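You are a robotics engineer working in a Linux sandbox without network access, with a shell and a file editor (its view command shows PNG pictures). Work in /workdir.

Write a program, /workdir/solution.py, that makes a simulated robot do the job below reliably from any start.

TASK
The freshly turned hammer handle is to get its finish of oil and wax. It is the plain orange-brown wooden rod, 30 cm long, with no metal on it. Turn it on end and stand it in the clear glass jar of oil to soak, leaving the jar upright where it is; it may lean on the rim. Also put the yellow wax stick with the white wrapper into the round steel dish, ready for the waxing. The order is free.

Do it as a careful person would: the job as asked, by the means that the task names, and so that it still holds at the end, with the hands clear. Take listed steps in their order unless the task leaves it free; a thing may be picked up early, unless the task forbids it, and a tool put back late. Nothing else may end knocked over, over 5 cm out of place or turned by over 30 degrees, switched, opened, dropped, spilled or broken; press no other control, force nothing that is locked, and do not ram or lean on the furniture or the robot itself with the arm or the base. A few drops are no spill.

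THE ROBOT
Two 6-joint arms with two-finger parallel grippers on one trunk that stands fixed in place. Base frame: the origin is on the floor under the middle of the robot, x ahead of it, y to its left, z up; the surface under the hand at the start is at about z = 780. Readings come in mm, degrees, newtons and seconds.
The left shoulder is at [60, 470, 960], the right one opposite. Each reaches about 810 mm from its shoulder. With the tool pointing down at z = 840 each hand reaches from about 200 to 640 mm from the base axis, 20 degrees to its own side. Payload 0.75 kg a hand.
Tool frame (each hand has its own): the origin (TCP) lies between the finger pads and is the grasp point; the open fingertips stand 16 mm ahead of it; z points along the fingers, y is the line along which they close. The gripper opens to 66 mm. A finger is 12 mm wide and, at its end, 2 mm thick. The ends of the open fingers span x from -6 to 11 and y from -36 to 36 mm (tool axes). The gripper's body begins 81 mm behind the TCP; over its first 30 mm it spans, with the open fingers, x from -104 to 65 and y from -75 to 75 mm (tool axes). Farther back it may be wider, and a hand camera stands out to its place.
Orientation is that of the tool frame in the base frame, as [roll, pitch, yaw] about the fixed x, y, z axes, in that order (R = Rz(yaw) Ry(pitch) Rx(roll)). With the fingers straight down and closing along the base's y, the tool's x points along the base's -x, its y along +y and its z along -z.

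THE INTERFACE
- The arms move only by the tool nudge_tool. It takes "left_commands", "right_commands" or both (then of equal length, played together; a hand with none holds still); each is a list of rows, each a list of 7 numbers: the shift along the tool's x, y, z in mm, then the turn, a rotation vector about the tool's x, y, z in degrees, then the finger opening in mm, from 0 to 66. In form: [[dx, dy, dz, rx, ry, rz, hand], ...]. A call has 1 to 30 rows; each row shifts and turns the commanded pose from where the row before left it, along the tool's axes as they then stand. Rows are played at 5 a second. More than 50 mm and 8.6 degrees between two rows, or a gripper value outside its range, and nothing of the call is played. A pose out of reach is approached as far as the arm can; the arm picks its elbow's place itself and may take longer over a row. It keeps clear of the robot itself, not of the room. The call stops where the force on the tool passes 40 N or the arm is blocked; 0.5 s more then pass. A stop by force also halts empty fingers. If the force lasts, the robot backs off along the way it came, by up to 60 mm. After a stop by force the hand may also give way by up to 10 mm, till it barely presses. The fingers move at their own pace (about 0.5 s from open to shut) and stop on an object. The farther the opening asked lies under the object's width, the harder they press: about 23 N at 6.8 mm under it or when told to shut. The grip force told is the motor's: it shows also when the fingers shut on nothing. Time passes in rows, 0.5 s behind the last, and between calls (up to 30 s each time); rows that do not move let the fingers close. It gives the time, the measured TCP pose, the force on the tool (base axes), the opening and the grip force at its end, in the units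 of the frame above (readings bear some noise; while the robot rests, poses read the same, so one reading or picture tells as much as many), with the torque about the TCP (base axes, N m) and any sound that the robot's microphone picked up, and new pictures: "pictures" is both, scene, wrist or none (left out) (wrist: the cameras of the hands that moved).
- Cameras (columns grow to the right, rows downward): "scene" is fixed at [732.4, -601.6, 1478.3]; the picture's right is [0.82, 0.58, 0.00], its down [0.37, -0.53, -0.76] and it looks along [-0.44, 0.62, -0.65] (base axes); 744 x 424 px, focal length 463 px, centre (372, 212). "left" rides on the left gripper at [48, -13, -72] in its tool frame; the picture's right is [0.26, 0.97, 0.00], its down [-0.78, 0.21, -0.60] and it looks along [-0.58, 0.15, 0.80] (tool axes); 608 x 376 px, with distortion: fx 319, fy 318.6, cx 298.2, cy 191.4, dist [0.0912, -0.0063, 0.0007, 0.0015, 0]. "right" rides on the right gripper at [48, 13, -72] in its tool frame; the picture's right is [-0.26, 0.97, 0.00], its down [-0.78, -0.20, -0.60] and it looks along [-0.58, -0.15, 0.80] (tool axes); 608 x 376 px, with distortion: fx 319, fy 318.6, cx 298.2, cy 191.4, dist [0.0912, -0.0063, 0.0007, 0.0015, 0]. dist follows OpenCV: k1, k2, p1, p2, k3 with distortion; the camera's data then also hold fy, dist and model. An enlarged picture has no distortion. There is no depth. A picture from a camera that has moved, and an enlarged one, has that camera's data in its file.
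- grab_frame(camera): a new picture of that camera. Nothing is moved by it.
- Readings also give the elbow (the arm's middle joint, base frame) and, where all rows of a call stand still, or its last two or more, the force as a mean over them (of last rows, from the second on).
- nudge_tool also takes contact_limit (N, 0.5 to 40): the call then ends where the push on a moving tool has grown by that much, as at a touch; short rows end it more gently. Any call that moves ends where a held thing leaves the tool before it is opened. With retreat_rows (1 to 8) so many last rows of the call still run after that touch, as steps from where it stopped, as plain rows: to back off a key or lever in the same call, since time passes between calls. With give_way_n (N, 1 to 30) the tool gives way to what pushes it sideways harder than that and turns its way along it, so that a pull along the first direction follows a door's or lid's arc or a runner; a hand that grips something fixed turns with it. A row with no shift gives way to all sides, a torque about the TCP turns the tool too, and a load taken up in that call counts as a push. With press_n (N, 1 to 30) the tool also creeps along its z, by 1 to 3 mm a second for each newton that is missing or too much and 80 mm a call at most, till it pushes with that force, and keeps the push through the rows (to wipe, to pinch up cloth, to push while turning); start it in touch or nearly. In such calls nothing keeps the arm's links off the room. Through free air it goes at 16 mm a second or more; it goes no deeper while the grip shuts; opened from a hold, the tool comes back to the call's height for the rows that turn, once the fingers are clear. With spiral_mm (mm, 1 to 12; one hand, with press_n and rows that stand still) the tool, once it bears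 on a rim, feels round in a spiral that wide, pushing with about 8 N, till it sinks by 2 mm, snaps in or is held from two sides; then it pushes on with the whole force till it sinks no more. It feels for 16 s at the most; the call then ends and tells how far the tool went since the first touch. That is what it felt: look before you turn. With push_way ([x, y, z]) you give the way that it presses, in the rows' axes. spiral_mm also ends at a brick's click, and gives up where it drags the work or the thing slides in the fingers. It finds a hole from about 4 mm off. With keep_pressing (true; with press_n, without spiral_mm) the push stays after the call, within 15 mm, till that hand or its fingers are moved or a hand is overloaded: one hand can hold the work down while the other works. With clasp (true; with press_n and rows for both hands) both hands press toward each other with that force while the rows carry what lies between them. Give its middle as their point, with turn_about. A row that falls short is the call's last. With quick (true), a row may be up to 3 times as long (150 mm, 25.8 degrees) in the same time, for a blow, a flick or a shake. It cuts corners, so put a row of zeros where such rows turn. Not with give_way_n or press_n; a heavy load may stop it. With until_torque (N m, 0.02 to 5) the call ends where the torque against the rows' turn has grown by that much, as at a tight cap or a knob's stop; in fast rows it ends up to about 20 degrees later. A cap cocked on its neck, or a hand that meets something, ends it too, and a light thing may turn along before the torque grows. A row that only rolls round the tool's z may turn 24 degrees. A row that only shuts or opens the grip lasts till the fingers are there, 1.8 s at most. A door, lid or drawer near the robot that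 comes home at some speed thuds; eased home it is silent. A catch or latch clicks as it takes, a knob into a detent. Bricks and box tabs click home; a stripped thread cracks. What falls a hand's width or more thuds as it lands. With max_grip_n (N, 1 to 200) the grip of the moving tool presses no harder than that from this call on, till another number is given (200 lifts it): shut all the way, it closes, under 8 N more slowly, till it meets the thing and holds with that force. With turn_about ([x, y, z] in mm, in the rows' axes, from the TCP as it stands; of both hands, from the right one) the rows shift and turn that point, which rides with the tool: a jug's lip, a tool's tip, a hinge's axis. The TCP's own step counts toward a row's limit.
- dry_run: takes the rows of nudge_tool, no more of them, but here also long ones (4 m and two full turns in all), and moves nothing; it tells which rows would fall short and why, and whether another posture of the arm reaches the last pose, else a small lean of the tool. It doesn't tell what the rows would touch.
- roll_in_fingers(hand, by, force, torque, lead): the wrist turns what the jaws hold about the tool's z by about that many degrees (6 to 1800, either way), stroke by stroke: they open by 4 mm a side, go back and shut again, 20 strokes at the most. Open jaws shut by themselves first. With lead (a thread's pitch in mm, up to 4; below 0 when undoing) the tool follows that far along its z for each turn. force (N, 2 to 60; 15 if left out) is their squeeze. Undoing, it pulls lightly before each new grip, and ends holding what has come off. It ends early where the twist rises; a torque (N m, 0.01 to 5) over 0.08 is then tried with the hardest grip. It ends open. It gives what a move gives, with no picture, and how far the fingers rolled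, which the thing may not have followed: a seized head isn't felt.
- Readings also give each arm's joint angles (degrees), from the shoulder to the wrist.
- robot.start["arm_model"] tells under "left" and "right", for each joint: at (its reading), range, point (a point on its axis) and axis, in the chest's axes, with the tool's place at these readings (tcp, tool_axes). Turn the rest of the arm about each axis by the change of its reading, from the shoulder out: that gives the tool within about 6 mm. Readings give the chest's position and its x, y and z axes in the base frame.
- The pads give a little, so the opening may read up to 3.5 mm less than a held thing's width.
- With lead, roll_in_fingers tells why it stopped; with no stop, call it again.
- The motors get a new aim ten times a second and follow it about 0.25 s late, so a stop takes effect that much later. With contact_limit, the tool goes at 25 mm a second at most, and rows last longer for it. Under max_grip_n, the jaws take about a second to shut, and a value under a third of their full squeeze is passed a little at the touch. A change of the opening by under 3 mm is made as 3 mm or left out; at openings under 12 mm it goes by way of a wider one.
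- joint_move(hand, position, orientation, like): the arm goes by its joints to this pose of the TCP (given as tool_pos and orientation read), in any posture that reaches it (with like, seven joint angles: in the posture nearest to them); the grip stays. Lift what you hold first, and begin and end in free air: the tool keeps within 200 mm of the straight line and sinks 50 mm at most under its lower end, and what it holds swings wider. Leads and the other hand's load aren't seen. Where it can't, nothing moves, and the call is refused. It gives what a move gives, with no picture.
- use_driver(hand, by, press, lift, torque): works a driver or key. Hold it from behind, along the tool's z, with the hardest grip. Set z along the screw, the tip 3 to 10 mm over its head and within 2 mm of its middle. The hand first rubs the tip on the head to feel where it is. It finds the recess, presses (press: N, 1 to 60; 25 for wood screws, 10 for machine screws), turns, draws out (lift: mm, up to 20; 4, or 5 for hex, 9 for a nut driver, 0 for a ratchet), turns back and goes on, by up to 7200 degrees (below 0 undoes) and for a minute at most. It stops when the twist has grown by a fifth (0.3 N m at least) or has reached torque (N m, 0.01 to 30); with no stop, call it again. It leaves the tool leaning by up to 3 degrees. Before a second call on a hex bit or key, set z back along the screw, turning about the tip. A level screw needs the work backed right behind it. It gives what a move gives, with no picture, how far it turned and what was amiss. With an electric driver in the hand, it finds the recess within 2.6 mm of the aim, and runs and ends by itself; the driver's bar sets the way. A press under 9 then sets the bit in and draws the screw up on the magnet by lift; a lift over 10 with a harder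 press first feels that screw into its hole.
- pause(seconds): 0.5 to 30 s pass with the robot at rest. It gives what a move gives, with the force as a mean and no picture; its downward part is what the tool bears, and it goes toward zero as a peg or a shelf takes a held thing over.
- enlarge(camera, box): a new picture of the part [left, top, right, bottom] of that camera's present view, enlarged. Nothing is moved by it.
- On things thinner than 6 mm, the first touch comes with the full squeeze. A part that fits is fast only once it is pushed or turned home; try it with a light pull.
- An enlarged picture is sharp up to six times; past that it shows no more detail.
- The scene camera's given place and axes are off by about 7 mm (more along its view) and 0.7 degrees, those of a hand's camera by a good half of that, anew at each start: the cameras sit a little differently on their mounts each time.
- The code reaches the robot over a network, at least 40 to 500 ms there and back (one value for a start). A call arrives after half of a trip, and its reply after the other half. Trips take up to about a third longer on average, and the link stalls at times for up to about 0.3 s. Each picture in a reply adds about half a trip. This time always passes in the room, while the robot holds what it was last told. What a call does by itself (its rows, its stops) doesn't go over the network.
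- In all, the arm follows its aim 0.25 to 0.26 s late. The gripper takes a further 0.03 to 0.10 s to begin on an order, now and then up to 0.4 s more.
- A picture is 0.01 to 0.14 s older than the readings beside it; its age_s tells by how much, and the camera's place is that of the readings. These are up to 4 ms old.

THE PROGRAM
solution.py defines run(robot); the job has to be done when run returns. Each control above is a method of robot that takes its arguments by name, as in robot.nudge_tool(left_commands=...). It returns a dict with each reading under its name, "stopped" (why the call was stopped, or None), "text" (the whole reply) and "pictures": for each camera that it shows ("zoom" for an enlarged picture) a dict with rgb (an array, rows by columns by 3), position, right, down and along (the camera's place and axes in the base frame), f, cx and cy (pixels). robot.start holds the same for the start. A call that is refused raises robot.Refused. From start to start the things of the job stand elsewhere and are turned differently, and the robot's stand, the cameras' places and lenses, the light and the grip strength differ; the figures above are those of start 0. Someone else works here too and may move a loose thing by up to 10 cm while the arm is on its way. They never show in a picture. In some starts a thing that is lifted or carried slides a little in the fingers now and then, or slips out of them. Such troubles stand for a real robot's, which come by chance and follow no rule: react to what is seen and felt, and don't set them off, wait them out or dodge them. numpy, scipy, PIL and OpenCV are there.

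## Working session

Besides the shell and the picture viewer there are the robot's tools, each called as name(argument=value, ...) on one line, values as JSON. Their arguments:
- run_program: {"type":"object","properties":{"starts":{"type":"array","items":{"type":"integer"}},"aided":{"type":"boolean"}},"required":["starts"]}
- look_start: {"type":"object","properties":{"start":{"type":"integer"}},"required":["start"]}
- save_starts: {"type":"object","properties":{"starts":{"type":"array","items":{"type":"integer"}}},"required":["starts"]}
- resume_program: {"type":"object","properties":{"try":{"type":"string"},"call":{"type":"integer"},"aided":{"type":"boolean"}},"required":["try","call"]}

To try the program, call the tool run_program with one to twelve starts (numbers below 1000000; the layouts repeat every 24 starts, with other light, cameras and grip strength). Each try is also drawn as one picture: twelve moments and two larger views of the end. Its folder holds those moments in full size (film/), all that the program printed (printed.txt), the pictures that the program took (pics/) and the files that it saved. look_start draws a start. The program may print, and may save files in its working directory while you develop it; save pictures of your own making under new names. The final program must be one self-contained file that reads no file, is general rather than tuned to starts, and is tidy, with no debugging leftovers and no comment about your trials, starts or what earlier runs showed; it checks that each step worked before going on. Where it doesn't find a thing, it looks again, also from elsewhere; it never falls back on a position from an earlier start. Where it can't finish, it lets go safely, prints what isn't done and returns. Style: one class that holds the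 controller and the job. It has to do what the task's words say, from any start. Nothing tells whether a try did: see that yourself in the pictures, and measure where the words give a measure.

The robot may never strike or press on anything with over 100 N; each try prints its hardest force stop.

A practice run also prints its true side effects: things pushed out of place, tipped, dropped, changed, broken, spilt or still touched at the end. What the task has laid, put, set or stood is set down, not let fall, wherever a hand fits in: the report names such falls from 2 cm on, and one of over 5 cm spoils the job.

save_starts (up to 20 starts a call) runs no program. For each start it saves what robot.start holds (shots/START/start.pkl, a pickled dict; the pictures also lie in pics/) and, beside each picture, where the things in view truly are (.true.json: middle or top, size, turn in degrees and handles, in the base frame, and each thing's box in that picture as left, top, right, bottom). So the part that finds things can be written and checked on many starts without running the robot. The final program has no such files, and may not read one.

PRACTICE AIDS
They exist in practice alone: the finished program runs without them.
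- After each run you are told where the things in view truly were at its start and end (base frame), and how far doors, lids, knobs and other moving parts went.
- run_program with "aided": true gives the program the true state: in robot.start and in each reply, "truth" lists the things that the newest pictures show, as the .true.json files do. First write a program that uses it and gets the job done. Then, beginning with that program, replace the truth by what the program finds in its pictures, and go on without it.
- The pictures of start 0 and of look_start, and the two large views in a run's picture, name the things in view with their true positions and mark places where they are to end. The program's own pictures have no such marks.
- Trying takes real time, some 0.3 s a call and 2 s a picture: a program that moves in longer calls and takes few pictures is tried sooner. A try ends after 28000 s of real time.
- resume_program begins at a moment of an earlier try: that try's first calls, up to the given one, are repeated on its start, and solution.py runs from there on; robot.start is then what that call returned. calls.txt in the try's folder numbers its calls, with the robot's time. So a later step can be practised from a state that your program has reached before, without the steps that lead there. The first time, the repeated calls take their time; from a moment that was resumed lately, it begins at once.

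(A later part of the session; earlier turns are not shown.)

```bash
cd /workdir/dev; sed -n 420,860p core.py
```

```text
        up = np.cross([1, 0, 0], grasp[..., :3, 1])
        up = up * np.sign(up[..., 2:])
        slant = np.degrees(np.arccos(-(up * (grasp[..., :3, :3] @ SIGHT)).sum(-1)))
        looking = grasp @ pose(rotation=turn('Y', (slant - 40).clip(0)))
        across_sight = looking[..., :3, :3] @ np.cross([0, 1, 0], SIGHT)
        stages = []
        for height in (75, 35):
            back = -(height * (up * across_sight).sum(-1) + 17.5) / across_sight[..., 0]
            stages.append(pose(height * up + np.clip(back, -90, 90)[..., None] * [1, 0, 0]) @ looking)
        return np.stack(stages + [grasp, pose(55 * up) @ grasp], -3)

    def berths(self, name):
        """Poses for a stick in its vessel, either end down, and the point that touches down."""
        stick = STICKS[name]
        vessel, middle = VESSELS[stick.vessel], self.things[stick.vessel][:3, 3]
        if name == 'handle':
            end, heading, slope = grid((1, -1), range(0, 360, 15), [90])
            under, aside, liking = 0, 0, 0.5 * (end < 0)
        else:
            # The wax is longer than the dish's floor is wide: it lies aslant, up against the rim.
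            end, heading, slope = grid((1, -1), range(0, 360, 15), (34, 44))
            under, aside, liking = stick.rest, 27, 0.7 * (slope > 34)
        rotation = turn('ZY', heading, end * slope)
        feet = np.c_[end * stick.half, 0 * end, np.full_like(end, -under)]
        landing = middle + UP * vessel.floor + turn('Z', heading)[..., 0] * (end * aside)[:, None]
        depth = vessel.height - vessel.floor
        return SimpleNamespace(poses=pose(landing - (rotation @ feet[..., None])[..., 0], rotation),
                               feet=feet, liking=liking, heights=(depth + 25, depth - 15))

    def bare_spots(self, name):
        """Poses for a stick on parts of the table where the scene's picture shows only wood."""
        stick = STICKS[name]
        x, y, heading = grid(range(300, 561, 40), range(-280, 281, 40), range(0, 360, 30))
        poses = pose(np.c_[x, y, np.full_like(x, TABLE + stick.rest)], turn('Z', heading))
        area = place(poses, np.transpose(grid(np.linspace(-1, 1, 21) * (stick.half + 15),
                                              np.arange(-45, 46, 15), [-stick.rest])))
        bare = self.sample(self.overview.bare[..., None], self.project(self.overview, area)[0], 0, 0)
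        room = self.room(self.load.hand, *self.stick_balls(name, poses), name).min(1)
        fitness = bare.mean(1) * (room > 35)
        poses = poses[fitness > min(0.98, fitness.max() - 0.01)]
        return SimpleNamespace(poses=poses, feet=np.tile(-UP * stick.rest, (len(poses), 1)),
                               liking=1.5 * ramp(poses[:, 0, 3], 380, 300), heights=(55, 25))

    def clear_footprint(self, name):
        """Mark the place from which a stick is taken as bare."""
        for _, part in SHAPES[name]:
            pixels = self.project(self.overview, place(self.things[name], part))[0]
            hull = cv2.convexHull(np.int32(pixels.round()))
            cv2.fillConvexPoly(self.overview.bare, hull, 1)
            cv2.polylines(self.overview.bare, [hull], True, 1, 7)

    @staticmethod
    def descent(held, goals):
        """Tool poses over each goal, on the way in, at the goal and drawn back from it."""
        tool = goals.poses @ inv(held)
        above = [pose(UP * height) @ tool for height in goals.heights]
        return np.stack(above + [tool, tool @ pose([0, 0, -90])], -3)

    def carry_cost(self, hand, held, joints, name, goals):
        """What each goal costs in either wrist posture, for a hand that comes from these joints."""
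        stages = self.descent(held, goals)
        cost, there = self.strain(hand, stages, name)
        return cost + goals.liking + abs(there[..., 0, :] - joints).sum(-1) / 250

    def strain(self, hand, tools, name=None, lying=None):
        """Cost and joint angles, in either wrist posture, for passing through a row of tool poses.

        The cost grows near the end of the reach or of a joint's range, with a straight wrist and
        close to obstacles. The named stick is the one worked on; it counts only where it lies.
        """
        joints, reach = self.solve(hand, tools)
        balls = self.arm_balls(hand, joints[0], STICKS[name].opening if name else WIDE)
        room = self.room(hand, *balls, name)
        fingers = 2 * len(FINGER_BALLS)
        room[..., fingers:] = np.minimum(room[..., fingers:], self.over_table(*balls)[..., fingers:] - 10)
        if lying is not None:
            beside = self.from_stick(name, lying, balls[0]) - balls[1]
            room[..., fingers:] = np.minimum(room, beside + 5)[..., fingers:]
        margin = np.minimum(joints - JOINT_RANGE[0], JOINT_RANGE[1] - joints).min(-1)
        cost = 0
        for value, free, limit in ((reach, 540, 588), (margin, 13, 3), (abs(joints[..., 4]), 35, 13),
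                                   (room.min(-1), 28, 6)):
            share = np.maximum((value - free) / (limit - free), 0).max(-1)
            cost = cost + 3 * share ** 2 + 3 * share ** 8
        jump = abs(np.diff(joints, axis=-2)).max((-1, -2), initial=0)
        return cost + 2 * HARD * (jump > 70), joints

    def watch(self, hand, vessel, stages):
        """Bring the free hand's camera to where it sees the load go into the vessel."""
        arm, carrier = self.arms[hand], OTHER[hand]
        target = self.things[vessel][:3, 3] + UP * VESSELS[vessel].height
        heading, slope, distance = grid(range(0, 360, 12), (28, 38, 48, 58), (250, 310, 370, 440))
        tools, sight = self.viewpoints(hand, target, heading, slope, distance)
        cost, joints = self.strain(hand, tools[:, None], self.load.name)
        own, radii = self.arm_balls(hand, joints[0, :, 0], WIDE)
        busy, busy_radii = self.arm_balls(carrier, self.solve(carrier, stages)[0][0], WIDE)
        apart = norm(own[:, :, None] - busy.reshape(-1, 3), axis=-1) - radii[:, None]
        apart = (apart - np.tile(busy_radii, len(stages))).min((1, 2))
        load = self.load_balls(stages[:3])[0].reshape(-1, 3)
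        apart = np.minimum(apart, (norm(own[:, :, None] - load, axis=-1) - radii[:, None]).min((1, 2)) - 20)
        points = target + np.vstack([disc(UP, 40, 40), np.outer((-40, 35, 70), UP)])
        scene = self.lens['scene'].pose[:3, 3]
        hidden = sum(self.hidden((tools @ arm.mount)[:, :3, 3], points, balls, busy_radii)
                     for balls in busy[:2]) / 2
        cost = (cost + 8 * hidden + 5 * self.hidden(scene, points, own, radii)
                + 3 * (sight @ unit(target - scene)) ** 4 + 40 * ramp(apart, 70, 10) ** 2
                + ((distance - 280) / 130) ** 2 + ((slope - 40) / 25) ** 2
                + abs(joints[:, :, 0] - arm.joints).sum(-1) / 300)
        if cost.min() < HARD:
            self.set_fingers(hand, WIDE)
            self.travel(hand, joints[np.unravel_index(cost.argmin(), cost.shape)][0])

    def viewpoints(self, hand, target, heading, slope, distance):
        """Tool poses that put a point into the part of the picture that the fingers leave free."""
        mount = self.arms[hand].mount
        rotation = turn('ZY', heading, 115 + slope)
        sight = rotation @ mount[:3, :3] @ unit(np.array([0, -0.2, 1]))
        return pose(target - sight * distance[:, None] - rotation @ mount[:3, 3], rotation), sight

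    @staticmethod
    def hidden(eye, points, balls, radii):
        """The share of the points that the balls hide from an eye."""
        rays = (points - eye[..., None, :])[..., None, :]
        balls = (balls - eye[..., None, :])[..., None, :, :]
        along = np.clip((balls * rays).sum(-1) / (rays ** 2).sum(-1), 0, 1)
        return (norm(balls - along[..., None] * rays, axis=-1) < radii).any(-1).mean(-1)

    def routes(self, hand, goal, daring):
        """Lists of joint angles that lead to the goal clear of everything, the best first."""
        arm, found = self.arms[hand], []
        for stops, count in ((0, 1), (1, 150), (2, 200)):
            share = np.sort(self.dice.random((count, stops, 1)), 1)
            detour = self.dice.normal([0, -20, 0, 0, 0, 0], [15, 12, 18, 20, 20, 25], (count, stops, 6))
            vias = arm.joints + share * (goal - arm.joints) + detour * self.dice.uniform(0, daring, (count, 1, 1))
            vias = np.clip(vias, JOINT_RANGE[0] + 8, JOINT_RANGE[1] - 8)
            vias[..., 2] = np.maximum(vias[..., 2], 35)
            nodes = np.concatenate([np.tile(arm.joints, (count, 1, 1)), vias,
                                    np.tile(goal, (count, 1, 1))], 1)
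            share = np.linspace(0, 1, 24 - 6 * stops)[:, None]
            path = nodes[:, :-1, None] + share * np.diff(nodes, axis=1)[:, :, None]
            path = path.reshape(count, -1, 6)
            tools = self.forward(hand, path)[0]
            room = self.room_on_the_way(hand, path, tools)
            way = np.cumsum(norm(np.diff(tools[..., :3, 3], axis=1, prepend=tools[:, :1, :3, 3]), axis=-1), 1)
            wanted = np.minimum(room[:, :1] + way / 5, room[:, -1:] + (way[:, -1:] - way) / 5)
            lack = (np.minimum(wanted, 40) - room).max(1).clip(0)
            cost = way[:, -1] + abs(np.diff(nodes, axis=1)).sum((1, 2)) + 60 * stops + 40 * lack
            cost[(lack > 20) | (vias[..., 4] ** 2 < 100).any(1)] = np.inf
            if stops == 0 and lack[0] < 3:
                yield nodes[0, 1:]
            else:
                found += [(cost[i], nodes[i, 1:]) for i in np.argsort(cost)[:3] if cost[i] < np.inf]
        yield from (nodes for _, nodes in sorted(found, key=lambda route: route[0]))

    def room_on_the_way(self, hand, joints, tools):
        """How far the arm, and what it carries, stay from everything at these joint angles."""
        name = self.load.name if self.load and self.load.hand == hand else None
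        balls, radii = self.arm_balls(hand, joints, self.arms[hand].gap)
        room = np.minimum(self.room(hand, balls, radii, name), self.over_table(balls, radii) - 10).min(-1)
        if name:
            load, radius = self.load_balls(tools)
            links = slice(-2 * len(LINK_BALLS), None)
            own = norm(load[..., None, :] - balls[..., None, links, :], axis=-1) - radii[links]
            near = [self.room(hand, load, radius, name), self.over_table(load, radius), own.min(-1) + 15 - radius]
            if name == 'wax' and 'jar' in self.things:
                # The wax is not carried over the open oil.
                near.append(norm(load[..., :2] - self.things['jar'][:2, 3], axis=-1) - 35)
            room = np.minimum(room, np.min(near, (0, -1)))
        return room

    def room(self, hand, balls, radii, but=None):
        """How far each ball is from the robot's stand, the other arm and the things but one."""
        gaps = np.hypot((balls[..., 0] - STAND_FRONT).clip(0), (balls[..., 2] - STAND_TOP).clip(0))
        other = self.arms[OTHER[hand]]
        for centre, radius in zip(*self.arm_balls(OTHER[hand], other.joints, other.gap, True)):
            gaps = np.minimum(gaps, norm(balls - centre, axis=-1) - radius)
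        for name, thing in self.things.items():
            if name in VESSELS:
                vessel, away = VESSELS[name], balls - thing[:3, 3]
                wall = vessel.base + (vessel.rim - vessel.base) * ramp(away[..., 2], 0, vessel.height)
                gaps = np.minimum(gaps, np.hypot(norm(away[..., :2], axis=-1) - wall,
                                                 (away[..., 2] - vessel.height).clip(0)) - 2)
            elif name != but:
                gaps = np.minimum(gaps, self.from_stick(name, thing, balls))
        return gaps - radii

    @staticmethod
    def over_table(balls, radii):
        return balls[..., 2] - radii - TABLE

    @staticmethod
    def from_stick(name, thing, points):
        stick = STICKS[name]
        local = abs((points - thing[:3, 3]) @ thing[:3, :3]) - [stick.half - 12, 0, 0]
        return norm(local.clip(0), axis=-1) - stick.radius

    def arm_balls(self, hand, joints, gap, coarse=False):
        """Centres and radii of balls that fill the fingers, the gripper and the arm's links."""
        tool, elbow, wrist = self.forward(hand, joints)
        finger = FINGER_BALLS + [0, gap / 2, 0, 0]
        gripper = np.vstack([finger, finger * [1, -1, 1, 1], BODY_BALLS])
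        if coarse:
            gripper = np.array([[0, 0, -15, 50], [-70, 0, -105, 50], [10, -40, -85, 55],
                                [10, 40, -85, 55], [0, 0, -150, 45]])
        links = [start[..., None, :] + LINK_BALLS * (end - start)[..., None, :]
                 for start, end in ((wrist, elbow), (elbow, self.arms[hand].shoulder))]
        return (np.concatenate([place(tool, gripper[:, :3])] + links, -2),
                np.r_[gripper[:, 3], np.repeat([42, 50], len(LINK_BALLS))])

    @staticmethod
    def stick_balls(name, poses):
        stick = STICKS[name]
        axis = np.outer(np.linspace(-1, 1, 11) * (stick.half - 8), [1, 0, 0])
        return place(poses, axis), stick.radius

    def load_balls(self, tools):
        return self.stick_balls(self.load.name, tools @ self.load.held)

    # ------------------------------------------------------------------------------ kinematics

    def corrected(self, hand, reading):
        """Where the tool truly is when the motors read this pose."""
        arm = self.arms[hand]
        return pose(reading[..., :3, 3] + arm.shift, reading[..., :3, :3] @ arm.twist)

    def as_read(self, hand, tool):
        arm = self.arms[hand]
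        return pose(tool[..., :3, 3] - arm.shift, tool[..., :3, :3] @ arm.twist.T)

    def tool(self, hand):
        return self.corrected(hand, self.arms[hand].reading)

    def forward(self, hand, joints):
        """The tool's pose, the elbow and the wrist at these joint angles."""
        arm, mirror = self.arms[hand], -SIDE[hand]
        swing, lift, bend, roll, pitch, spin = np.moveaxis(joints, -1, 0)
        elbow = arm.shoulder + UPPER_ARM * turn('ZY', mirror * swing, lift + ELBOW_BEND)[..., 2]
        forearm = turn('ZY', mirror * swing, lift + bend)
        wrist = elbow + FOREARM * forearm[..., 2]
        rotation = forearm @ turn('ZYZ', mirror * roll, pitch, mirror * spin)
        tool = self.corrected(hand, pose(wrist + HAND * rotation[..., 2], rotation))
        return tool, elbow + arm.shift, wrist + arm.shift

    def solve(self, hand, tool):
        """Joint angles for a tool pose in both wrist postures, and the wrist's reach."""
        reading, mirror = self.as_read(hand, tool), -SIDE[hand]
        wrist = reading[..., :3, 3] - HAND * reading[..., :3, 2] - self.arms[hand].shoulder
        reach = norm(wrist, axis=-1)
        swing = np.degrees(np.arctan2(wrist[..., 1], wrist[..., 0]))
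        lean, inner, outer = np.degrees(np.arccos(np.clip([
            wrist[..., 2] / reach,
            (UPPER_ARM ** 2 + reach ** 2 - FOREARM ** 2) / (2 * UPPER_ARM * reach),
            (FOREARM ** 2 + reach ** 2 - UPPER_ARM ** 2) / (2 * FOREARM * reach)], -1, 1)))
        rest = np.swapaxes(turn('ZY', swing, lean + outer), -1, -2) @ reading[..., :3, :3]
        postures = []
        for sign in (1, -1):
            roll = np.degrees(np.arctan2(sign * rest[..., 1, 2], sign * rest[..., 0, 2]))
            pitch = sign * np.degrees(np.arccos(np.clip(rest[..., 2, 2], -1, 1)))
            spin = np.degrees(np.arctan2(sign * rest[..., 2, 1], -sign * rest[..., 2, 0]))
            postures.append(np.stack([mirror * swing, lean - inner - ELBOW_BEND, inner + outer + ELBOW_BEND,
                                      mirror * roll, pitch, mirror * spin], -1))
        return np.array(postures), reach

    # ---------------------------------------------------------------------------------- moving

    def note(self, reply, mover=None):
        """Take over the readings of a reply, and notice when the load has left the fingers."""
        for hand, arm in self.arms.items():
            rotation = Rotation.from_euler('xyz', reply[f'{hand}_orientation'], degrees=True)
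            arm.reading = pose(reply[f'{hand}_tool_pos'], rotation.as_matrix())
            arm.joints = np.delete(reply[f'{hand}_joint angles'], 2)    # the third is fixed
            arm.gap = reply[f'{hand}_finger_gap']
            if mover is None or (hand == mover and reply['stopped']):
                arm.aim = arm.reading[:3, :3]       # the orientation that is commanded
        if self.load:
            name, hand = self.load.name, self.load.hand
            if self.arms[hand].gap < EMPTY:
                self.load = None
                del self.things[name]
                raise RuntimeError(f'the {name} slipped out of the fingers')
            self.things[name] = self.tool(hand) @ self.load.held

    def nudge(self, hand, steps):
        """Play steps, each a pose in the frame of the one before; tells if they were stopped."""
        arm = self.arms[hand]
        spins = Rotation.from_matrix(steps[:, :3, :3]).as_rotvec(degrees=True)
        rows = np.c_[steps[:, :3, 3], spins, np.full(len(steps), arm.opening)]
        reply = self.robot.nudge_tool(**{f'{hand}_commands': rows.round(3).tolist()})
        for step in steps:
            arm.aim = arm.aim @ step[:3, :3]
        self.note(reply, hand)
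        return bool(reply['stopped'])

    def set_fingers(self, hand, opening):
        arm = self.arms[hand]
        if opening != arm.opening:
            arm.opening = opening
            self.nudge(hand, pose(np.zeros((4, 3))))

    def push(self, hand, shift, spin=np.zeros(3), step=15.0):
        """Move the commanded pose by a shift and a spin in the base's axes."""
        count = int(np.clip(np.ceil(max(norm(shift) / step, np.degrees(norm(spin)) / 4)), 1, 29))
        start = pose(rotation=self.arms[hand].aim)
        path = np.array([moved(start, share * shift, share * spin)
                         for share in (*np.linspace(0, 1, count + 1), 1)])
        return self.nudge(hand, inv(path[:-1]) @ path[1:])

    def glide(self, hand, goal, tolerance, foot=None, gentle=False, level=False):
        """Move in a straight line, and make up for the joints' give until the readings agree.

        What counts is the tool's origin or, if given, a point of the load; its height counts
        fully only with level.
        """
        point = np.zeros(3) if foot is None else place(self.load.held, foot)[0]
        stops = 0
        for attempt in range(8):
            tool = self.tool(hand)
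            miss, spin = (place(goal, point) - place(tool, point))[0], offset(tool, goal)[1]
            if not level and abs(miss[2]) < 8:
                miss[2] = 0
            askew = np.degrees(norm(spin)) > (1.5 if attempt == 0 else max(2.5, tolerance))
            if stops > 1 or attempt == 7 or (norm(miss) < tolerance and not askew):
                break
            shift = miss + (place(tool, point) - place(moved(tool, spin=spin * askew), point))[0]
            stops += self.push(hand, shift, spin * askew, step=7 if gentle else 15)
        if norm(miss) > tolerance + 6:
            raise RuntimeError(f'the {hand} hand stays {norm(miss):.0f} mm short of its goal')

    def sink(self, hand, height):
        """Go down by about this much, until the hand no longer follows; then ease off.

        The force readings are mostly the joints' friction, so they cannot tell of a light touch.
        """
        lag, moving = 0, False
        while height > -25 and lag < 32:
            stride, before = np.clip(height - 8, 7, 20), self.tool(hand)[2, 3]
            self.push(hand, -UP * stride, step=4)
            sunk = before - self.tool(hand)[2, 3]
            height, lag = height - sunk, lag + stride - sunk
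            if moving and sunk < 0.35 * stride:
                break
            if sunk > 0.7 * stride:
                lag, moving = 0, True
        self.push(hand, UP * min(lag + 4, 16))

    def travel(self, hand, goal):
        """Go through free air by the joints."""
        arm = self.arms[hand]
        if abs(goal - arm.joints).max() < 5:
            return
        for attempt, daring in enumerate((1, 1, 1.4, 1.8, 1.4, 1.8)):
            for route in self.routes(hand, goal, daring):
                reached = 0
                for joints in route:
                    if not self.swing(hand, joints):
                        # The robot often refuses to pass a straight wrist, which rows can do.
                        if attempt == 0 and joints[4] * arm.joints[4] > 0:
                            break
                        self.follow(hand, joints)
                    reached += 1
                if reached == len(route):
                    return
                if reached:
                    break
        raise RuntimeError(f'the {hand} arm finds no free way')

    def swing(self, hand, joints):
        """One move by the joints; false if the robot will not make it."""
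        reading = self.as_read(hand, self.forward(hand, joints)[0])
        angles = Rotation.from_matrix(reading[:3, :3]).as_euler('xyz', degrees=True)
        try:
            reply = self.robot.joint_move(hand=hand, position=reading[:3, 3].tolist(),
                                          orientation=angles.tolist(),
                                          like=np.insert(joints, 2, 0).tolist())
        except self.robot.Refused:
            return False
        self.arms[hand].aim = reading[:3, :3]
        self.note(reply, hand)
        if reply['stopped']:
            raise RuntimeError(f'the {hand} arm was stopped: {reply["stopped"]}')
        return True

    def follow(self, hand, joints):
        """The same move by the joints, played as rows."""
        arm = self.arms[hand]
        count = int(abs(joints - arm.joints) @ [2, 2, 1.5, 1, 1, 1] / 6.5) + 1
        path = self.as_read(hand, self.forward(hand, np.linspace(arm.joints, joints, count + 1))[0])
        steps = inv(path[:-1]) @ path[1:]
        for first in range(0, count, 30):
            if self.nudge(hand, steps[first:first + 30]):
                raise RuntimeError(f'the {hand} arm was stopped on its way')

    def arrive(self, hand, tool, flip, lift):
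        """Travel to a pose, but with the shoulder raised by some degrees, as the arm sags."""
        self.travel(hand, self.solve(hand, tool)[0][flip] - [0, lift, 0, 0, 0, 0])

    def park(self, hand):
        """Take a hand out of the other's way and out of the scene camera's view of the table."""
        aside = pose([250, 380 * SIDE[hand], 1100], turn('ZY', -25 * SIDE[hand], 180))
        self.travel(hand, self.solve(hand, aside)[0][0])

    # ----------------------------------------------------------------------------------- finding

    def calibrate(self, hand):
        """Find how the camera sits on the gripper from where it sees the fingertips."""
        view, tool = self.view(hand), self.tool(hand)
        view.clear[:] = 1
        view.clear[int(self.project(view, place(tool, -12 * UP))[0][0, 1]):] = 0
        shape = self.finger_shape(self.arms[hand].gap, 50, 0.02)
        sight = unit(tool[:3, 3] - view.pose[:3, 3])
        guesses = [moved(tool, sight * depth) for depth in (-6, 0, 6)]
        guess = self.search(view, shape, guesses, disc(sight, 12, 1.5), 1.5)[0]
        fit = self.refine(view, shape, guess, np.array([4, 4, 4, 0.4, 0.4, 0.4]), 3)
        if fit.score > 0.5:
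            self.arms[hand].mount = inv(fit.pose) @ view.pose

    def survey(self):
        """Find all things, with the hands out of the way."""
        first = self.overview is None
        for hand in () if first else SIDE:
            self.park(hand)
        self.overview = self.view('scene')
        for name, stick in STICKS.items():
            if name in self.done and self.in_vessel('scene', name):
                self.confirm('scene', stick.vessel, self.things[stick.vessel])
            else:
                self.find(stick.vessel, whole=self.overview)
                self.find(name, whole=self.overview)
        for hand in SIDE if first else ():
            self.look([], [hand], 54, landmarks=True)

    def refresh(self):
        """Check on the things that the scene camera can see; true if one had to be found anew."""
        names = [name for name in self.things if name not in self.done and self.doubt[name] < 5
                 and not (self.load and self.load.name == name)]
        changed = False
        for name in names:
            before = self.things[name]
            view = self.view('scene', {name: before})
            if self.match(view, SHAPES[name], before, 2).seen > 0.6 and not self.confirm('scene', name, before, view):
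                self.find(name)
```

```bash
cd /workdir/dev; sed -n 860,1272p core.py
```

```text
                self.find(name)
            shift, spin = offset(before, self.things[name])
            changed |= norm(shift) > 10 or (name in STICKS and np.degrees(norm(spin)) > 8)
        return changed

    def seek_load_and_vessel(self):
        """Take the load aside, so that it and its vessel are in plain view, and find both anew."""
        name, hand = self.load.name, self.load.hand
        self.park(OTHER[hand])
        self.travel(hand, self.arms[hand].joints - [15, 0, 0, 0, 0, 0])
        self.find(STICKS[name].vessel)
        self.look([name], ['scene', hand], 60)

    def find(self, name, whole=None):
        """Look for a thing where it was, on the table and in its vessel, from more and more places."""
        self.done.discard(name)
        for camera in self.lookouts():
            if name in self.things and self.confirm(camera, name, self.things[name]):
                return
            guesses = self.scan(whole or self.view(camera), name)
            if any(self.confirm(camera, name, guess) for guess in guesses):
                return
            if name in STICKS and self.in_vessel(camera, name):
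                return
            whole = None
        self.things.pop(name, None)
        if self.load and name == STICKS[self.load.name].vessel:
            raise RuntimeError(f'the {name} is nowhere to be seen')

    def lookouts(self):
        """The scene camera; then again with the hands aside; then the hands, moved over the table."""
        yield 'scene'
        free = [hand for hand in SIDE if not (self.load and self.load.hand == hand)]
        for hand in free:
            self.park(hand)
        yield 'scene'
        for x, y in ((450, 60), (580, -40), (400, -100), (520, 260)):
            for hand in free:
                target = np.array([x, y * SIDE[hand], TABLE])
                tools, _ = self.viewpoints(hand, target, *grid(range(0, 360, 20), (50, 60), [380]))
                cost, joints = self.strain(hand, tools[:, None])
                cost = cost + abs(joints[:, :, 0] - self.arms[hand].joints).sum(-1) / 300
                if cost.min() < EASY:
                    self.set_fingers(hand, WIDE)
                    self.travel(hand, joints[np.unravel_index(cost.argmin(), cost.shape)][0])
                    yield hand
                    self.park(hand)

    @staticmethod
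    def resting(name):
        return TABLE + (STICKS[name].rest if name in STICKS else 0)

    def scan(self, view, name):
        """The likeliest poses for a thing anywhere on the table."""
        shape = SHAPES[name]
        anchor = shape[0][1].mean(0) * [name != 'handle', 0, 1]
        middle = np.array([520, -100, self.resting(name)])
        shifts = disc(UP, 560, 4.0)
        shifts = shifts[abs(shifts[:, 0]) < 320]
        colour = view.maps[..., LOOKS[name][0]]
        sizes = 3 if name in STICKS else int(view.f / 24), int(view.f / 14)
        blurred = np.dstack([cv2.blur(colour, (size, size)) for size in sizes])
        pixels = self.project(view, middle + anchor * UP + shifts)[0]
        here, around = (self.sample(blurred, pixels, k, 0) for k in (0, 1))
        count = np.clip((here > 0.4).sum(), 1, 4000 if name in STICKS else None)
        shifts = shifts[np.argsort((here <= 0.4) + around - here)[:count]]
        headings = np.arange(0, 360, {'handle': 3, 'wax': 8}.get(name, 360))
        guesses = pose(middle, turn('Z', headings)) @ pose(anchor * [-1, 0, 0])
        return self.search(view, shape, guesses, shifts, 4.0, 4)

    def confirm(self, camera, name, guess, view=None):
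        """Fit a thing that rests on the table near a guess, and keep its pose if it is there."""
        view, scene = view or self.view(camera, {name: guess}), camera == 'scene'
        play = ON_TABLE * (1 if scene else [1, 1, 15, 4, 4, 1])
        shifts, fits = disc(UP, 16 if scene else 32, 2.0), []
        if name == 'handle':
            shifts = shifts + 2 * np.outer(shifts @ guess[:3, 0], guess[:3, 0])
        for end in (0, 180) if name in STICKS else [0]:
            guesses = [moved(guess, spin=UP * np.radians(end + angle))
                       for angle in (range(-8, 9, 2) if name in STICKS else [0])]
            best = self.search(view, SHAPES[name], guesses, shifts, 2.0)[0]
            fits.append(self.refine(view, SHAPES[name], best, play))
        fit = max(fits, key=lambda fit: fit.score)
        if not self.convincing(name, fit):
            return False
        heading = np.degrees(np.arctan2(fit.pose[1, 0], fit.pose[0, 0])) * (name in STICKS)
        self.things[name] = pose(np.r_[fit.pose[:2, 3], self.resting(name)], turn('Z', heading))
        self.doubt[name] = 1.5 if scene else 25
        return True

    def convincing(self, name, fit):
        """Whether enough of a fitted outline is borne out, with the thing's colour within it."""
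        (colour, least), part = LOOKS[name], SHAPES[name][0][1]
        inner = [part.mean(0) + share * (part - part.mean(0)) for share in (0.3, 0.55, 0.8)]
        pixels = self.project(fit.view, place(fit.pose, np.vstack(inner)))[0]
        pixels = pixels[self.sample(fit.view.clear[..., None], pixels, 0, 0) > 0]
        filled = self.sample(fit.view.maps, pixels, colour, 0)
        return fit.score > least and fit.seen > 0.4 and filled.sum() >= 0.42 * len(filled)

    def in_vessel(self, camera, name):
        """Whether a stick is seen resting in its vessel, however it has settled there."""
        stick = STICKS[name]
        if stick.vessel not in self.things:
            return False
        vessel, middle = VESSELS[stick.vessel], self.things[stick.vessel][:3, 3]
        if name == 'handle':
            slope, heading = grid([90 * end + lean for end in (1, -1) for lean in (0, 5, 10, 15, 20)], range(0, 360, 20))
            rotation = turn('ZY', heading, slope)
            rising = rotation[..., 0] * np.sign(rotation[:, 2:, 0])
            position = UP * (vessel.floor + 55) + rising * (stick.half - 55)
        else:
            slope, heading = grid(range(-32, 33, 8), range(0, 360, 12))
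            rotation, position = turn('ZY', heading, slope), UP * (vessel.floor + 31)
        guesses = pose(middle + position, rotation)
        view = self.view(camera, {stick.vessel: self.things[stick.vessel], name: guesses[0]})
        sight = unit(middle - view.pose[:3, 3])
        shifts = disc(sight, 21 if camera == 'scene' else 39, 3.0)
        fits = [self.refine(view, SHAPES[name], self.search(view, SHAPES[name], some, shifts, 3.0)[0],
                            np.array([6, 6, 6, 8, 8, 8]))
                for some in np.array_split(guesses, 2 if name == 'handle' else 3)]
        fit = max(fits, key=lambda fit: fit.score)
        if fit.score < 0.5 or fit.seen < 0.4:
            return False
        self.things[name] = fit.pose
        self.done.add(name)
        return True

    def look(self, names, cameras, slack, landmarks=False):
        """Fit the hands' true poses and the load's to new pictures; true if all things were seen.

        With landmarks, the other things on the table are used too, where they are plainly seen.
        """
        others = [name for name in self.things if landmarks and name not in (*names, *self.done)]
        views = [self.view(camera, {name: self.things[name] for name in names} if camera == 'scene' else None)
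                 for camera in cameras]
        carried = self.load.name if self.load else None
        sightings = []
        for view in views:
            for name in names + others:
                thing = self.things[name]
                sight = unit(thing[:3, 3] - view.pose[:3, 3])
                guesses = [thing]
                if name == carried:
                    tool = self.tool(self.load.hand)
                    guesses = tool @ pose(rotation=turn('Y', np.arange(-1, 1.1, 0.2) * slack / 2)) @ self.load.held
                guesses = [moved(guess, spin=sight * np.radians(angle))
                           for guess in guesses for angle in np.linspace(-1, 1, 7) * min(9, slack / 4)]
                guess = self.search(view, SHAPES[name], guesses, disc(sight, slack, 3.0), 3.0)[0]
                fit = self.refine(view, SHAPES[name], guess, IN_HAND[name] if name == carried else IN_PICTURE)
                if fit.seen > 0.25 and fit.score > (0.48 if name in names else 0.65):
                    sightings.append((name, fit))
        while sightings:
            priors = {fit.view.camera: (self.tool(fit.view.camera), HAND_PLAY)
                      for _, fit in sightings if fit.view.camera != 'scene'}
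            for name, _ in sightings:
                # Only the scene camera can tell that a thing is elsewhere and not the hand.
                placed = any(fit.view.camera == 'scene' for other, fit in sightings if other == name)
                doubt = 1 if placed else self.doubt[name] / 20
                play = IN_HAND[name] if name == carried else ON_TABLE * [doubt, doubt, 1, 1, 1, doubt]
                priors[name] = (self.things[name], play)
            poses = {key: prior for key, (prior, _) in priors.items()}
            for noise in (20, 8, 3, 1.5):
                self.adjust(sightings, poses, priors, noise)
            for reach in (3, 2, 1.5):
                checked = [(name, self.match(fit.view, SHAPES[name], poses[name], reach)) for name, fit in sightings]
                self.adjust(checked, poses, priors, 0.6)
            kept = [after.score / before.score for (_, before), (_, after) in zip(sightings, checked)]
            if min(kept) > 0.6:
                break
            del sightings[int(np.argmin(kept))]
        if not sightings:
            return False
        for key, found in poses.items():
            if key in SIDE:
                arm = self.arms[key]
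                arm.shift = found[:3, 3] - arm.reading[:3, 3]
                arm.twist = arm.reading[:3, :3].T @ found[:3, :3]
            else:
                self.things[key] = found
        if carried in poses:
            self.load.held = inv(self.tool(self.load.hand)) @ poses[carried]
        return set(names) <= set(poses)

    # ---------------------------------------------------------------------------------- pictures

    @staticmethod
    def optics(picture):
        axes = Rotation.from_matrix(np.c_[picture['right'], picture['down'], picture['along']])
        return SimpleNamespace(pose=pose(picture['position'], axes.as_matrix()), f=float(picture['f']),
                               centre=np.float32([picture['cx'], picture['cy']]) - 0.5)

    @staticmethod
    def hues(rgb):
        """Red over green, green over blue, and brightness, all as logarithms."""
        red, green, blue = np.moveaxis(np.log(rgb.astype(np.float32) + 6), -1, 0)
        return red - green, green - blue, green

    def wood_hue(self, rgb):
        red, yellow, light = self.hues(rgb)
        wood = (red > 0.1) & (yellow > 0.3) & (light > 4.4) & (rgb[..., 0] < 250)
        return (np.median(red[wood]), np.median(yellow[wood])) if wood.any() else (0.3, 0.6)

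    def view(self, camera, things=None):
        """A new picture, enlarged round the given things, with its features and what hides it."""
        size, lens = np.array(self.size[camera]), self.lens[camera]
        if camera in SIDE:
            lens.pose = self.tool(camera) @ self.arms[camera].mount
        low, high, depth = 0 * size, size, np.inf
        if things:
            pixels, depths = self.project(lens, np.vstack(
                [place(thing, part) for name, thing in things.items() for _, part in SHAPES[name]]))
            depth = depths.mean()
            half = np.maximum(np.ptp(pixels, axis=0) / 2 + 60 * lens.f / max(depth, 60), size / 12)
            half = np.minimum(half, size / 2)
            middle = np.clip((pixels.min(0) + pixels.max(0)) / 2, half, size - half)
            low, high = middle - half, middle + half
        box = [int(edge) for edge in (*low, *high)]
        picture = self.robot.enlarge(camera=camera, box=box)['pictures']['zoom']
        view = self.optics(picture)
        view.camera, view.rgb = camera, picture['rgb']
        if camera in SIDE:
            view.pose = lens.pose
        self.add_features(view)
        self.mask_arms(view, depth)
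        return view

    def add_features(self, view):
        """Maps of how each pixel differs from the bench's wood, whatever the light."""
        red, yellow, light = self.hues(view.rgb)
        red, yellow = red - self.wood[view.camera][0], yellow - self.wood[view.camera][1]
        wood = (abs(red) < 0.08) & (abs(yellow) < 0.17)
        if wood.mean() > 0.05:
            red, yellow, light = (hue - np.median(hue[wood]) for hue in (red, yellow, light))
        else:
            light = light - np.percentile(light, 75)
        grey, black = ramp(-red - yellow, 0.2, 0.5), ramp(-light, 0.3, 1.0)
        # The oil is dark but where it mirrors a lamp; such a patch is wider than a shaving.
        width = int(6 * view.f / max(view.pose[2, 3] - TABLE, 200)) | 1
        sheen = cv2.morphologyEx(ramp(-red - yellow, 0.3, 0.55) * ramp(light, -0.7, -0.4),
                                 cv2.MORPH_OPEN, np.ones((width, width)))
        view.maps = np.dstack([ramp(red, 0.04, 0.28) * ramp(light, -1.8, -1.3),
                               ramp(red + 0.3 * yellow, -0.02, 0.13) * ramp(light, -1.5, -1.1),
                               ramp(-red - yellow, 0.03, 0.38) * ramp(light, -1.2, -0.6),
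                               grey, -4 * light, black, -4 * light * (1 - sheen) + 4 * sheen,
                               np.maximum(black * (1 - grey), sheen)]).astype(np.float32)
        view.bare = np.float32((abs(red) < 0.08) & (abs(yellow) < 0.17) & (light > -0.8))

    def mask_arms(self, view, depth):
        """Mark the pixels that the robot's own parts cover, as far as they lie before a depth."""
        view.clear = np.ones(view.rgb.shape[:2], np.uint8)
        for hand, arm in self.arms.items():
            if hand == view.camera:
                for _, finger in self.finger_shape(arm.gap, 66, 0.3):
                    hull = cv2.convexHull(np.int32(self.project(view, place(self.tool(hand), finger))[0]))
                    cv2.fillConvexPoly(view.clear, hull, 0)
                    cv2.polylines(view.clear, [hull], True, 0, int(view.f / 40))
                continue
            balls, radii = self.arm_balls(hand, arm.joints, arm.gap)
            for pixel, distance, radius in zip(*self.project(view, balls), radii):
                if radius < distance < depth + 10:
                    cv2.circle(view.clear, np.int32(pixel), int((radius + 3) * view.f / distance), 0, -1)

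    @staticmethod
    def finger_shape(gap, length, flare):
        tip = np.array([[x, gap / 2 + y, 16] for x in (-2.1, 7.4) for y in (0, 1.6)])
        root = tip + length * np.array([[x, y, -1] for x in (-0.18, 0.33) for y in (0, flare)])
        return [(BLACK, np.vstack([tip, root]) * [1, side, 1]) for side in (1, -1)]

    @staticmethod
    def project(view, points):
        local = (points - view.pose[:3, 3].astype(points.dtype)) @ view.pose[:3, :3].astype(points.dtype)
        depth = np.maximum(local[..., 2], 1.0)
        return local[..., :2] * (view.f / depth)[..., None] + view.centre, depth

    @staticmethod
    def sample(maps, pixels, features, outside):
        height, width = maps.shape[:2]
        column, row = np.moveaxis(np.int32(np.floor(pixels + 0.5)), -1, 0)
        inside = (column >= 0) & (column < width) & (row >= 0) & (row < height)
        return np.where(inside, maps[row * inside, column * inside, features], outside)

    def outline(self, view, shape, thing, step):
        """Points along a shape's outline in a picture, their outward normals and their features."""
        eye, parts = (inv(thing) @ view.pose)[:3, 3], []
        for feature, cloud in shape:
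            pixels, depth = self.project(view, place(thing, cloud))
            if depth.min() > 12:
                hull = cv2.convexHull(np.float32(pixels), returnPoints=False)[:, 0]
                edges = np.roll(pixels[hull], -1, 0) - pixels[hull]
                parts.append(SimpleNamespace(feature=feature, ring=cloud[hull], pixels=pixels[hull],
                                             normals=unit(edges[:, ::-1] * [1, -1] + 1e-9),
                                             distance=norm(cloud.mean(0) - eye)))
        opaque = shape[-1][0] != DARKER      # a vessel's inner outline shows within its outer one
        points, normals, features = [np.zeros((0, 3))], [np.zeros((0, 2))], [np.zeros(0, int)]
        for part in parts:
            sides = np.roll(part.ring, -1, 0) - part.ring
            lengths = norm(sides, axis=1)
            ends = np.cumsum(lengths)
            stations = np.arange(step / 2, ends[-1], step)
            side = np.searchsorted(ends, stations)
            line = part.ring[side] + sides[side] * (1 - (ends[side] - stations) / lengths[side])[:, None]
            pixels, depth = self.project(view, place(thing, line))
            beyond = pixels + part.normals[side] * (view.f / depth)[:, None]
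            shown = np.ones(len(line), bool)
            for other in parts:
                if opaque and other is not part and (other.feature == part.feature or other.distance < part.distance):
                    shown &= ((beyond[:, None] - other.pixels) * other.normals).sum(-1).max(1) > 0
            points.append(line[shown])
            normals.append(part.normals[side][shown])
            features.append(np.full(shown.sum(), part.feature))
        return np.vstack(points), np.vstack(normals), np.concatenate(features)

    def search(self, view, shape, guesses, shifts, step, count=1):
        """Of all guesses with all shifts, those whose outline has the most contrast across it."""
        scale = view.f / max(self.project(view, guesses[0][:3, 3])[1], 60)
        maps = cv2.GaussianBlur(view.maps, (0, 0), max(0.4, 0.35 * step * scale))
        maps[view.clear == 0] = np.nan
        scores = np.zeros((len(guesses), len(shifts)))
        for guess, score in zip(guesses, scores):
            points, normals, features = self.outline(view, shape, guess, 6.0)
            if len(points) >= 8:
                pixels, depth = self.project(view, np.float32(place(guess, points)) + np.float32(shifts)[:, None])
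                across = np.float32(normals) * (0.9 * step * view.f / np.maximum(depth, 30))[..., None]
                contrast = np.clip(self.sample(maps, pixels - across, features, np.nan)
                                   - self.sample(maps, pixels + across, features, np.nan), -0.4, 1)
                score[:] = np.nansum(contrast, 1) / np.maximum(np.isfinite(contrast).sum(1), 0.6 * len(points))
        found = []
        for _ in range(count):
            guess, shift = np.unravel_index(scores.argmax(), scores.shape)
            found.append(moved(guesses[guess], shifts[shift]))
            scores[:, norm(shifts - shifts[shift], axis=1) < 40] = -1
        return found

    def match(self, view, shape, thing, reach):
        """Pair outline points with the edges within reach, and tell what share has one right there."""
        points, normals, features = self.outline(view, shape, thing, 3.0)
        pixels, depth = self.project(view, place(thing, points))
        fit = SimpleNamespace(view=view, pose=thing, points=points[:0], score=0.0, seen=0.0)
        if len(points) < 8:
            return fit
        scale = view.f / np.maximum(depth, 30)
        width, span = max(1.2, 0.5 * np.median(scale)), max(2.5, reach * np.median(scale))
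        offsets = np.arange(-span, span + 0.01, 0.5)

        def across(image, shift):
            at = np.float32(pixels[:, None] + normals[:, None] * (offsets + shift)[:, None])
            return cv2.remap(image, at[..., 0], at[..., 1], cv2.INTER_LINEAR)

        clear = (across(view.clear, -width) & across(view.clear, width)).all(1) & (depth > 20)
        steps = np.zeros((len(points), len(offsets)), np.float32)
        for feature in set(features):
            image = np.ascontiguousarray(view.maps[..., feature])
            contrast = sum(across(image, -k * width) - across(image, k * width) for k in (0.5, 1, 1.5)) / 3
            steps[features == feature] = contrast[features == feature]
        peaks = np.zeros_like(steps)
        peaks[:, 1:-1] = steps[:, 1:-1] * ((steps[:, 1:-1] >= steps[:, :-2]) & (steps[:, 1:-1] > steps[:, 2:]))
        best = (np.tanh(peaks) * (1 - 0.5 * (offsets / span) ** 2)).argmax(1)
        strength = ramp(peaks[np.arange(len(points)), best], 0.12, 0.45) * clear
        found = np.flatnonzero(strength)
        before, peak, after = (steps[found, best[found] + k] for k in (-1, 0, 1))
        gaps = offsets[best[found]] + 0.25 * (before - after) / (before - 2 * peak + after - 1e-9)
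        fit.points, fit.normals, fit.weights = points[found], normals[found], strength[found]
        fit.pixels = pixels[found] + fit.normals * gaps[:, None]
        fit.seen = clear.mean()
        votes = ramp(steps[:, abs(offsets) <= max(1.5, np.median(scale))].max(1), 0.12, 0.45)
        fit.score = votes[clear].sum() / max(clear.sum(), 0.4 * len(points))
        return fit

    def refine(self, view, shape, guess, play, reach=5.0):
        """Draw a shape's outline onto the edges in one picture."""
        poses = {'thing': guess}
        for reach in (reach, 0.7 * reach, 3, 2, 1.5):
            self.adjust([('thing', self.match(view, shape, poses['thing'], reach))], poses,
                        {'thing': (guess, play)}, max(0.6, reach / 3))
        return self.match(view, shape, poses['thing'], 1.5)

    def adjust(self, sightings, poses, priors, noise):
        """Robust least squares: move things and hands until outlines lie on their matched edges."""
        slots = {key: slice(6 * k, 6 * k + 6) for k, key in enumerate(priors)}
        firmness = block_diag(*[guess[:3, :3] / spread ** 2 @ guess[:3, :3].T for guess, play in priors.values()
                                for spread in (play[:3], np.radians(play[3:]))])

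        def follow_hands():
            for _, fit in sightings:
                if fit.view.camera in priors:
                    fit.view.pose = poses[fit.view.camera] @ self.arms[fit.view.camera].mount

        for _ in range(3):
            follow_hands()
            normal, pull = firmness.copy(), firmness @ np.ravel([offset(poses[key], priors[key][0]) for key in priors])
            for name, fit in sightings:
                if not len(fit.points):
                    continue
                view, points = fit.view, place(poses[name], fit.points)
                pixels, depth = self.project(view, points)
                errors = ((fit.pixels - pixels) * fit.normals).sum(1) * depth / view.f
                ways = np.c_[fit.normals, ((view.centre - pixels) * fit.normals).sum(1) / view.f] @ view.pose[:3, :3].T
                spread = np.maximum(noise, 0.6 * depth / view.f)
                weights = fit.weights / (spread ** 2 + errors ** 2) * min(1, 30 / len(errors))
                slopes = np.zeros((len(errors), len(pull)))
                for key, sign in ((name, 1), (view.camera, -1)):
                    if key in priors:
                        slopes[:, slots[key]] = sign * np.c_[ways, np.cross(points - poses[key][:3, 3], ways)]
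                normal += slopes.T @ (slopes * weights[:, None])
                pull += slopes.T @ (weights * errors)
            change = np.linalg.solve(normal, pull)
            for key, slot in slots.items():
                poses[key] = moved(poses[key], *change[slot].reshape(2, 3))
        follow_hands()


def run(robot):
    FinishingJob(robot).run()
```

```bash
cd /workdir/dev; cat wrap.py build.sh; ls ../runs
```

```text
# ---- development wrapper
import copy, pickle, time, traceback
np.set_printoptions(precision=1, suppress=True, linewidth=200)
TRUE = {'hammer handle': 'handle', 'wax stick': 'wax', 'jar of finishing oil': 'jar', 'steel oil dish': 'dish'}
MOSAIC = True
LOG = open('log.txt', 'w')
def log(*a): print(*a, file=LOG, flush=True)
class Spy:
    def __init__(self, robot):
        self.r = robot; self.start = robot.start; self.Refused = robot.Refused; self.n = 0; self.pics = []; self.truth = {}; self.last = robot.start
    def __getattr__(self, name):
        def call(**k):
            try: r = getattr(self.r, name)(**k)
            except self.Refused as e:
                log('   refused', name, str(e)[:200]); raise
            self.n += 1
            if name == 'enlarge':
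                p = dict(r['pictures']['zoom']); p['rgb'] = cv2.imencode('.png', p['rgb'])[1]; self.pics.append(p)
                for t in r.get('truth') or []:
                    if t['name'] in TRUE: self.truth[TRUE[t['name']]] = t
            else:
                self.last = r
                if r['stopped']: log(f'   #{self.n} stopped:', r['stopped'][:90])
                if 'sound' in r: log(f'   #{self.n} sound', r['sound'])
            return r
        return call
class Debug(FinishingJob):
    records = []; fits = []; count = 0
    def refine(self, view, shape, guess, play, reach=5.0):
        fit = super().refine(view, shape, guess, play, reach); self.fits.append((shape, view.pose.copy(), fit)); return fit
    def traced(self, method, *a):
        state = copy.deepcopy({k: v for k, v in self.__dict__.items() if k not in ('robot', 'overview')})
        self.robot.pics = []; self.fits.clear(); self.robot.truth = {}
        out = None
        try:
            self.depth += 1; out = getattr(super(), method)(*a); return out
        finally:
            self.depth -= 1
            a = tuple(None if isinstance(x, SimpleNamespace) else x for x in a); self.records.append((method, a, state, self.robot.pics, self.robot.truth)); k = len(self.records) - 1
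            names = {id(s): n for n, s in SHAPES.items()}
            log(f'[{k}] #{self.robot.n} {method}{a} -> {out}:', ' '.join(f'{f.view.camera[0]}:{names.get(id(s), "f")[0]} {f.score:.2f}/{f.seen:.2f}' for s, _, f in self.fits))
            ims = {}
            for s, P, f in self.fits:
                v = copy.copy(f.view); v.pose = P
                if id(f.view) not in ims:
                    im = v.rgb[..., ::-1].copy(); im[v.clear == 0] = im[v.clear == 0] // 2 + np.uint8([50, 0, 0]); ims[id(f.view)] = im
                for u in self.project(v, place(f.pose, self.outline(v, s, f.pose, 4.0)[0]))[0]:
                    if abs(u).max() < 5000: cv2.circle(ims[id(f.view)], (int(u[0] * 4), int(u[1] * 4)), 4, (255, 255, 0) if f.score > .45 else (0, 0, 255), -1, 16, 2)
            for j, im in enumerate(ims.values()): cv2.imwrite(f'd{k:02d}_{j}.jpg', im)
            if method == 'look':
                log('      bias', *[f'{h[0]} {a_.shift} {np.degrees(Rotation.from_matrix(a_.twist).as_rotvec())}' for h, a_ in self.arms.items()])
                if self.load:
                    n = self.load.name; v = STICKS[n].vessel; T = self.robot.truth; X = self.things[n]
                    log('      held', self.load.held[:3, 3], 'axis', self.load.held[:3, 0] * 100, 'rel', X[:3, 3] - self.things[v][:3, 3], 'dir', X[:3, 0] * 100,
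                        *(['TRUE', np.array(T[n]['centre']) - [*T[v]['centre'][:2], TABLE], T[n]['tilt'], T[n]['yaw']] if n in T and v in T else []))
    def look(self, names, cameras, slack, landmarks=False): return self.traced('look', names, cameras, slack, landmarks)
    def calibrate(self, *a): return self.traced('calibrate', *a)
    def refresh(self): return self.traced('refresh') if not self.inner else super().refresh()
    inner = False
    def in_vessel(self, camera, name): return super().in_vessel(camera, name) if self.depth else self.traced('in_vessel', camera, name)
    depth = 0
    def find(self, name, whole=None):
        out = self.traced('find', name, whole)
        if name in self.things: log('      at', self.things[name][:3, 3], self.things[name][:3, 0] * 100, name in self.done)
    def choose_grasp(self, name):
        t = time.time(); h, g, f = super().choose_grasp(name); z = g[:3, 2]
        log(f'GRASP {name} {h} at {g[0,3]:.0f} tilt {np.degrees(np.arcsin(z[0])):.0f} lean {np.degrees(np.arctan2(z[1],-z[2])):.0f} x{np.sign(g[0,0])} flip {f} {time.time()-t:.1f}s'); return h, g, f
    def push(self, hand, shift, spin=np.zeros(3), step=15.0):
        a = self.arms[hand].reading; r = super().push(hand, shift, spin, step); d, w = offset(a, self.arms[hand].reading)
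        log(f'   #{self.robot.n} push {hand[0]} {shift} {np.degrees(spin)} got {d} {np.degrees(w)} F {np.array(self.robot.last[hand+"_ft_force"])} gap {self.arms[hand].gap} z {self.tool(hand)[2,3]:.1f}'); return r
    def swing(self, hand, joints):
        r = super().swing(hand, joints); log(f'   #{self.robot.n} swing {hand[0]} {joints} -> {self.arms[hand].joints - joints} at {self.tool(hand)[:3,3]} gap {self.arms[hand].gap} t {self.robot.last["clock"]}'); return r
    def set_fingers(self, hand, opening):
        super().set_fingers(hand, opening); log(f'   #{self.robot.n} fingers {hand[0]} {opening} -> {self.arms[hand].gap} {self.robot.last[hand+"_grasp_force"]}')
    def attempt(self, step, *a):
        def logged(*b):
            try: return step(*b)
            except Exception as e:
                log('SETBACK', repr(e)); raise
        return super().attempt(logged, *a)
    def follow(self, hand, joints):
        super().follow(hand, joints); log(f'   #{self.robot.n} follow {hand[0]} {joints} -> {self.arms[hand].joints - joints} at {self.tool(hand)[:3,3]} gap {self.arms[hand].gap}')
    def choose_spot(self, onward):
        r = super().choose_spot(onward); log('SPOT', onward, round(r[0], 1)); return r
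    def put(self): log('PUT'); return super().put()
    def lay_down(self, *a): log('LAY', a[0][:2, 3], a[0][:2, 0] * 100); return super().lay_down(*a)
    def set_down(self, *a): log('SET DOWN'); return super().set_down(*a)
def run(robot):
    if MOSAIC:
        H, W = robot.start['pictures']['scene']['rgb'].shape[:2]; tiles = []
        for j in range(4):
            for i in range(4):
                p = dict(robot.enlarge(camera='scene', box=[i * W // 4, j * H // 4, (i + 1) * W // 4, (j + 1) * H // 4])['pictures']['zoom']); p['rgb'] = cv2.imencode('.jpg', p['rgb'][..., ::-1], [1, 97])[1]; tiles.append(p)
        pickle.dump((dict(robot.start), tiles), open('mosaic.pkl', 'wb'))
    J = Debug(Spy(robot)); t = time.time(); c = time.process_time()
    try: J.run()
    except Exception: log(traceback.format_exc()); print(traceback.format_exc()[-700:])
    log('END', J.robot.last['clock'], 'calls', J.robot.n, 'real', round(time.time() - t), 'cpu', round(time.process_time() - c))
    pickle.dump(J.records, open('records.pkl', 'wb'))
#!/bin/bash
cd /workdir/dev
if [ "$1" = final ]; then cp core.py ../solution.py; else cat core.py wrap.py > ../solution.py; fi
python3 -c "import ast;ast.parse(open('/workdir/solution.py').read())"
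003_start0
004_start1
004_start12
004_start13
004_start16
004_start17
004_start21
004_start23
004_start29
004_start6
004_start7
005_start12
005_start3
005_start7
006_start22
007_start0
007_start1
007_start2
007_start3
007_start5
007_start9
008_start40
008_start41
008_start42
008_start43
008_start44
008_start45
008_start46
008_start47
008_start52
008_start54
008_start57
008_start58
009_start43
011_start21
011_start23
011_start33
011_start37
011_start43
011_start47
011_start6
011_start61
011_start62
011_start71
011_start72
011_start75
```

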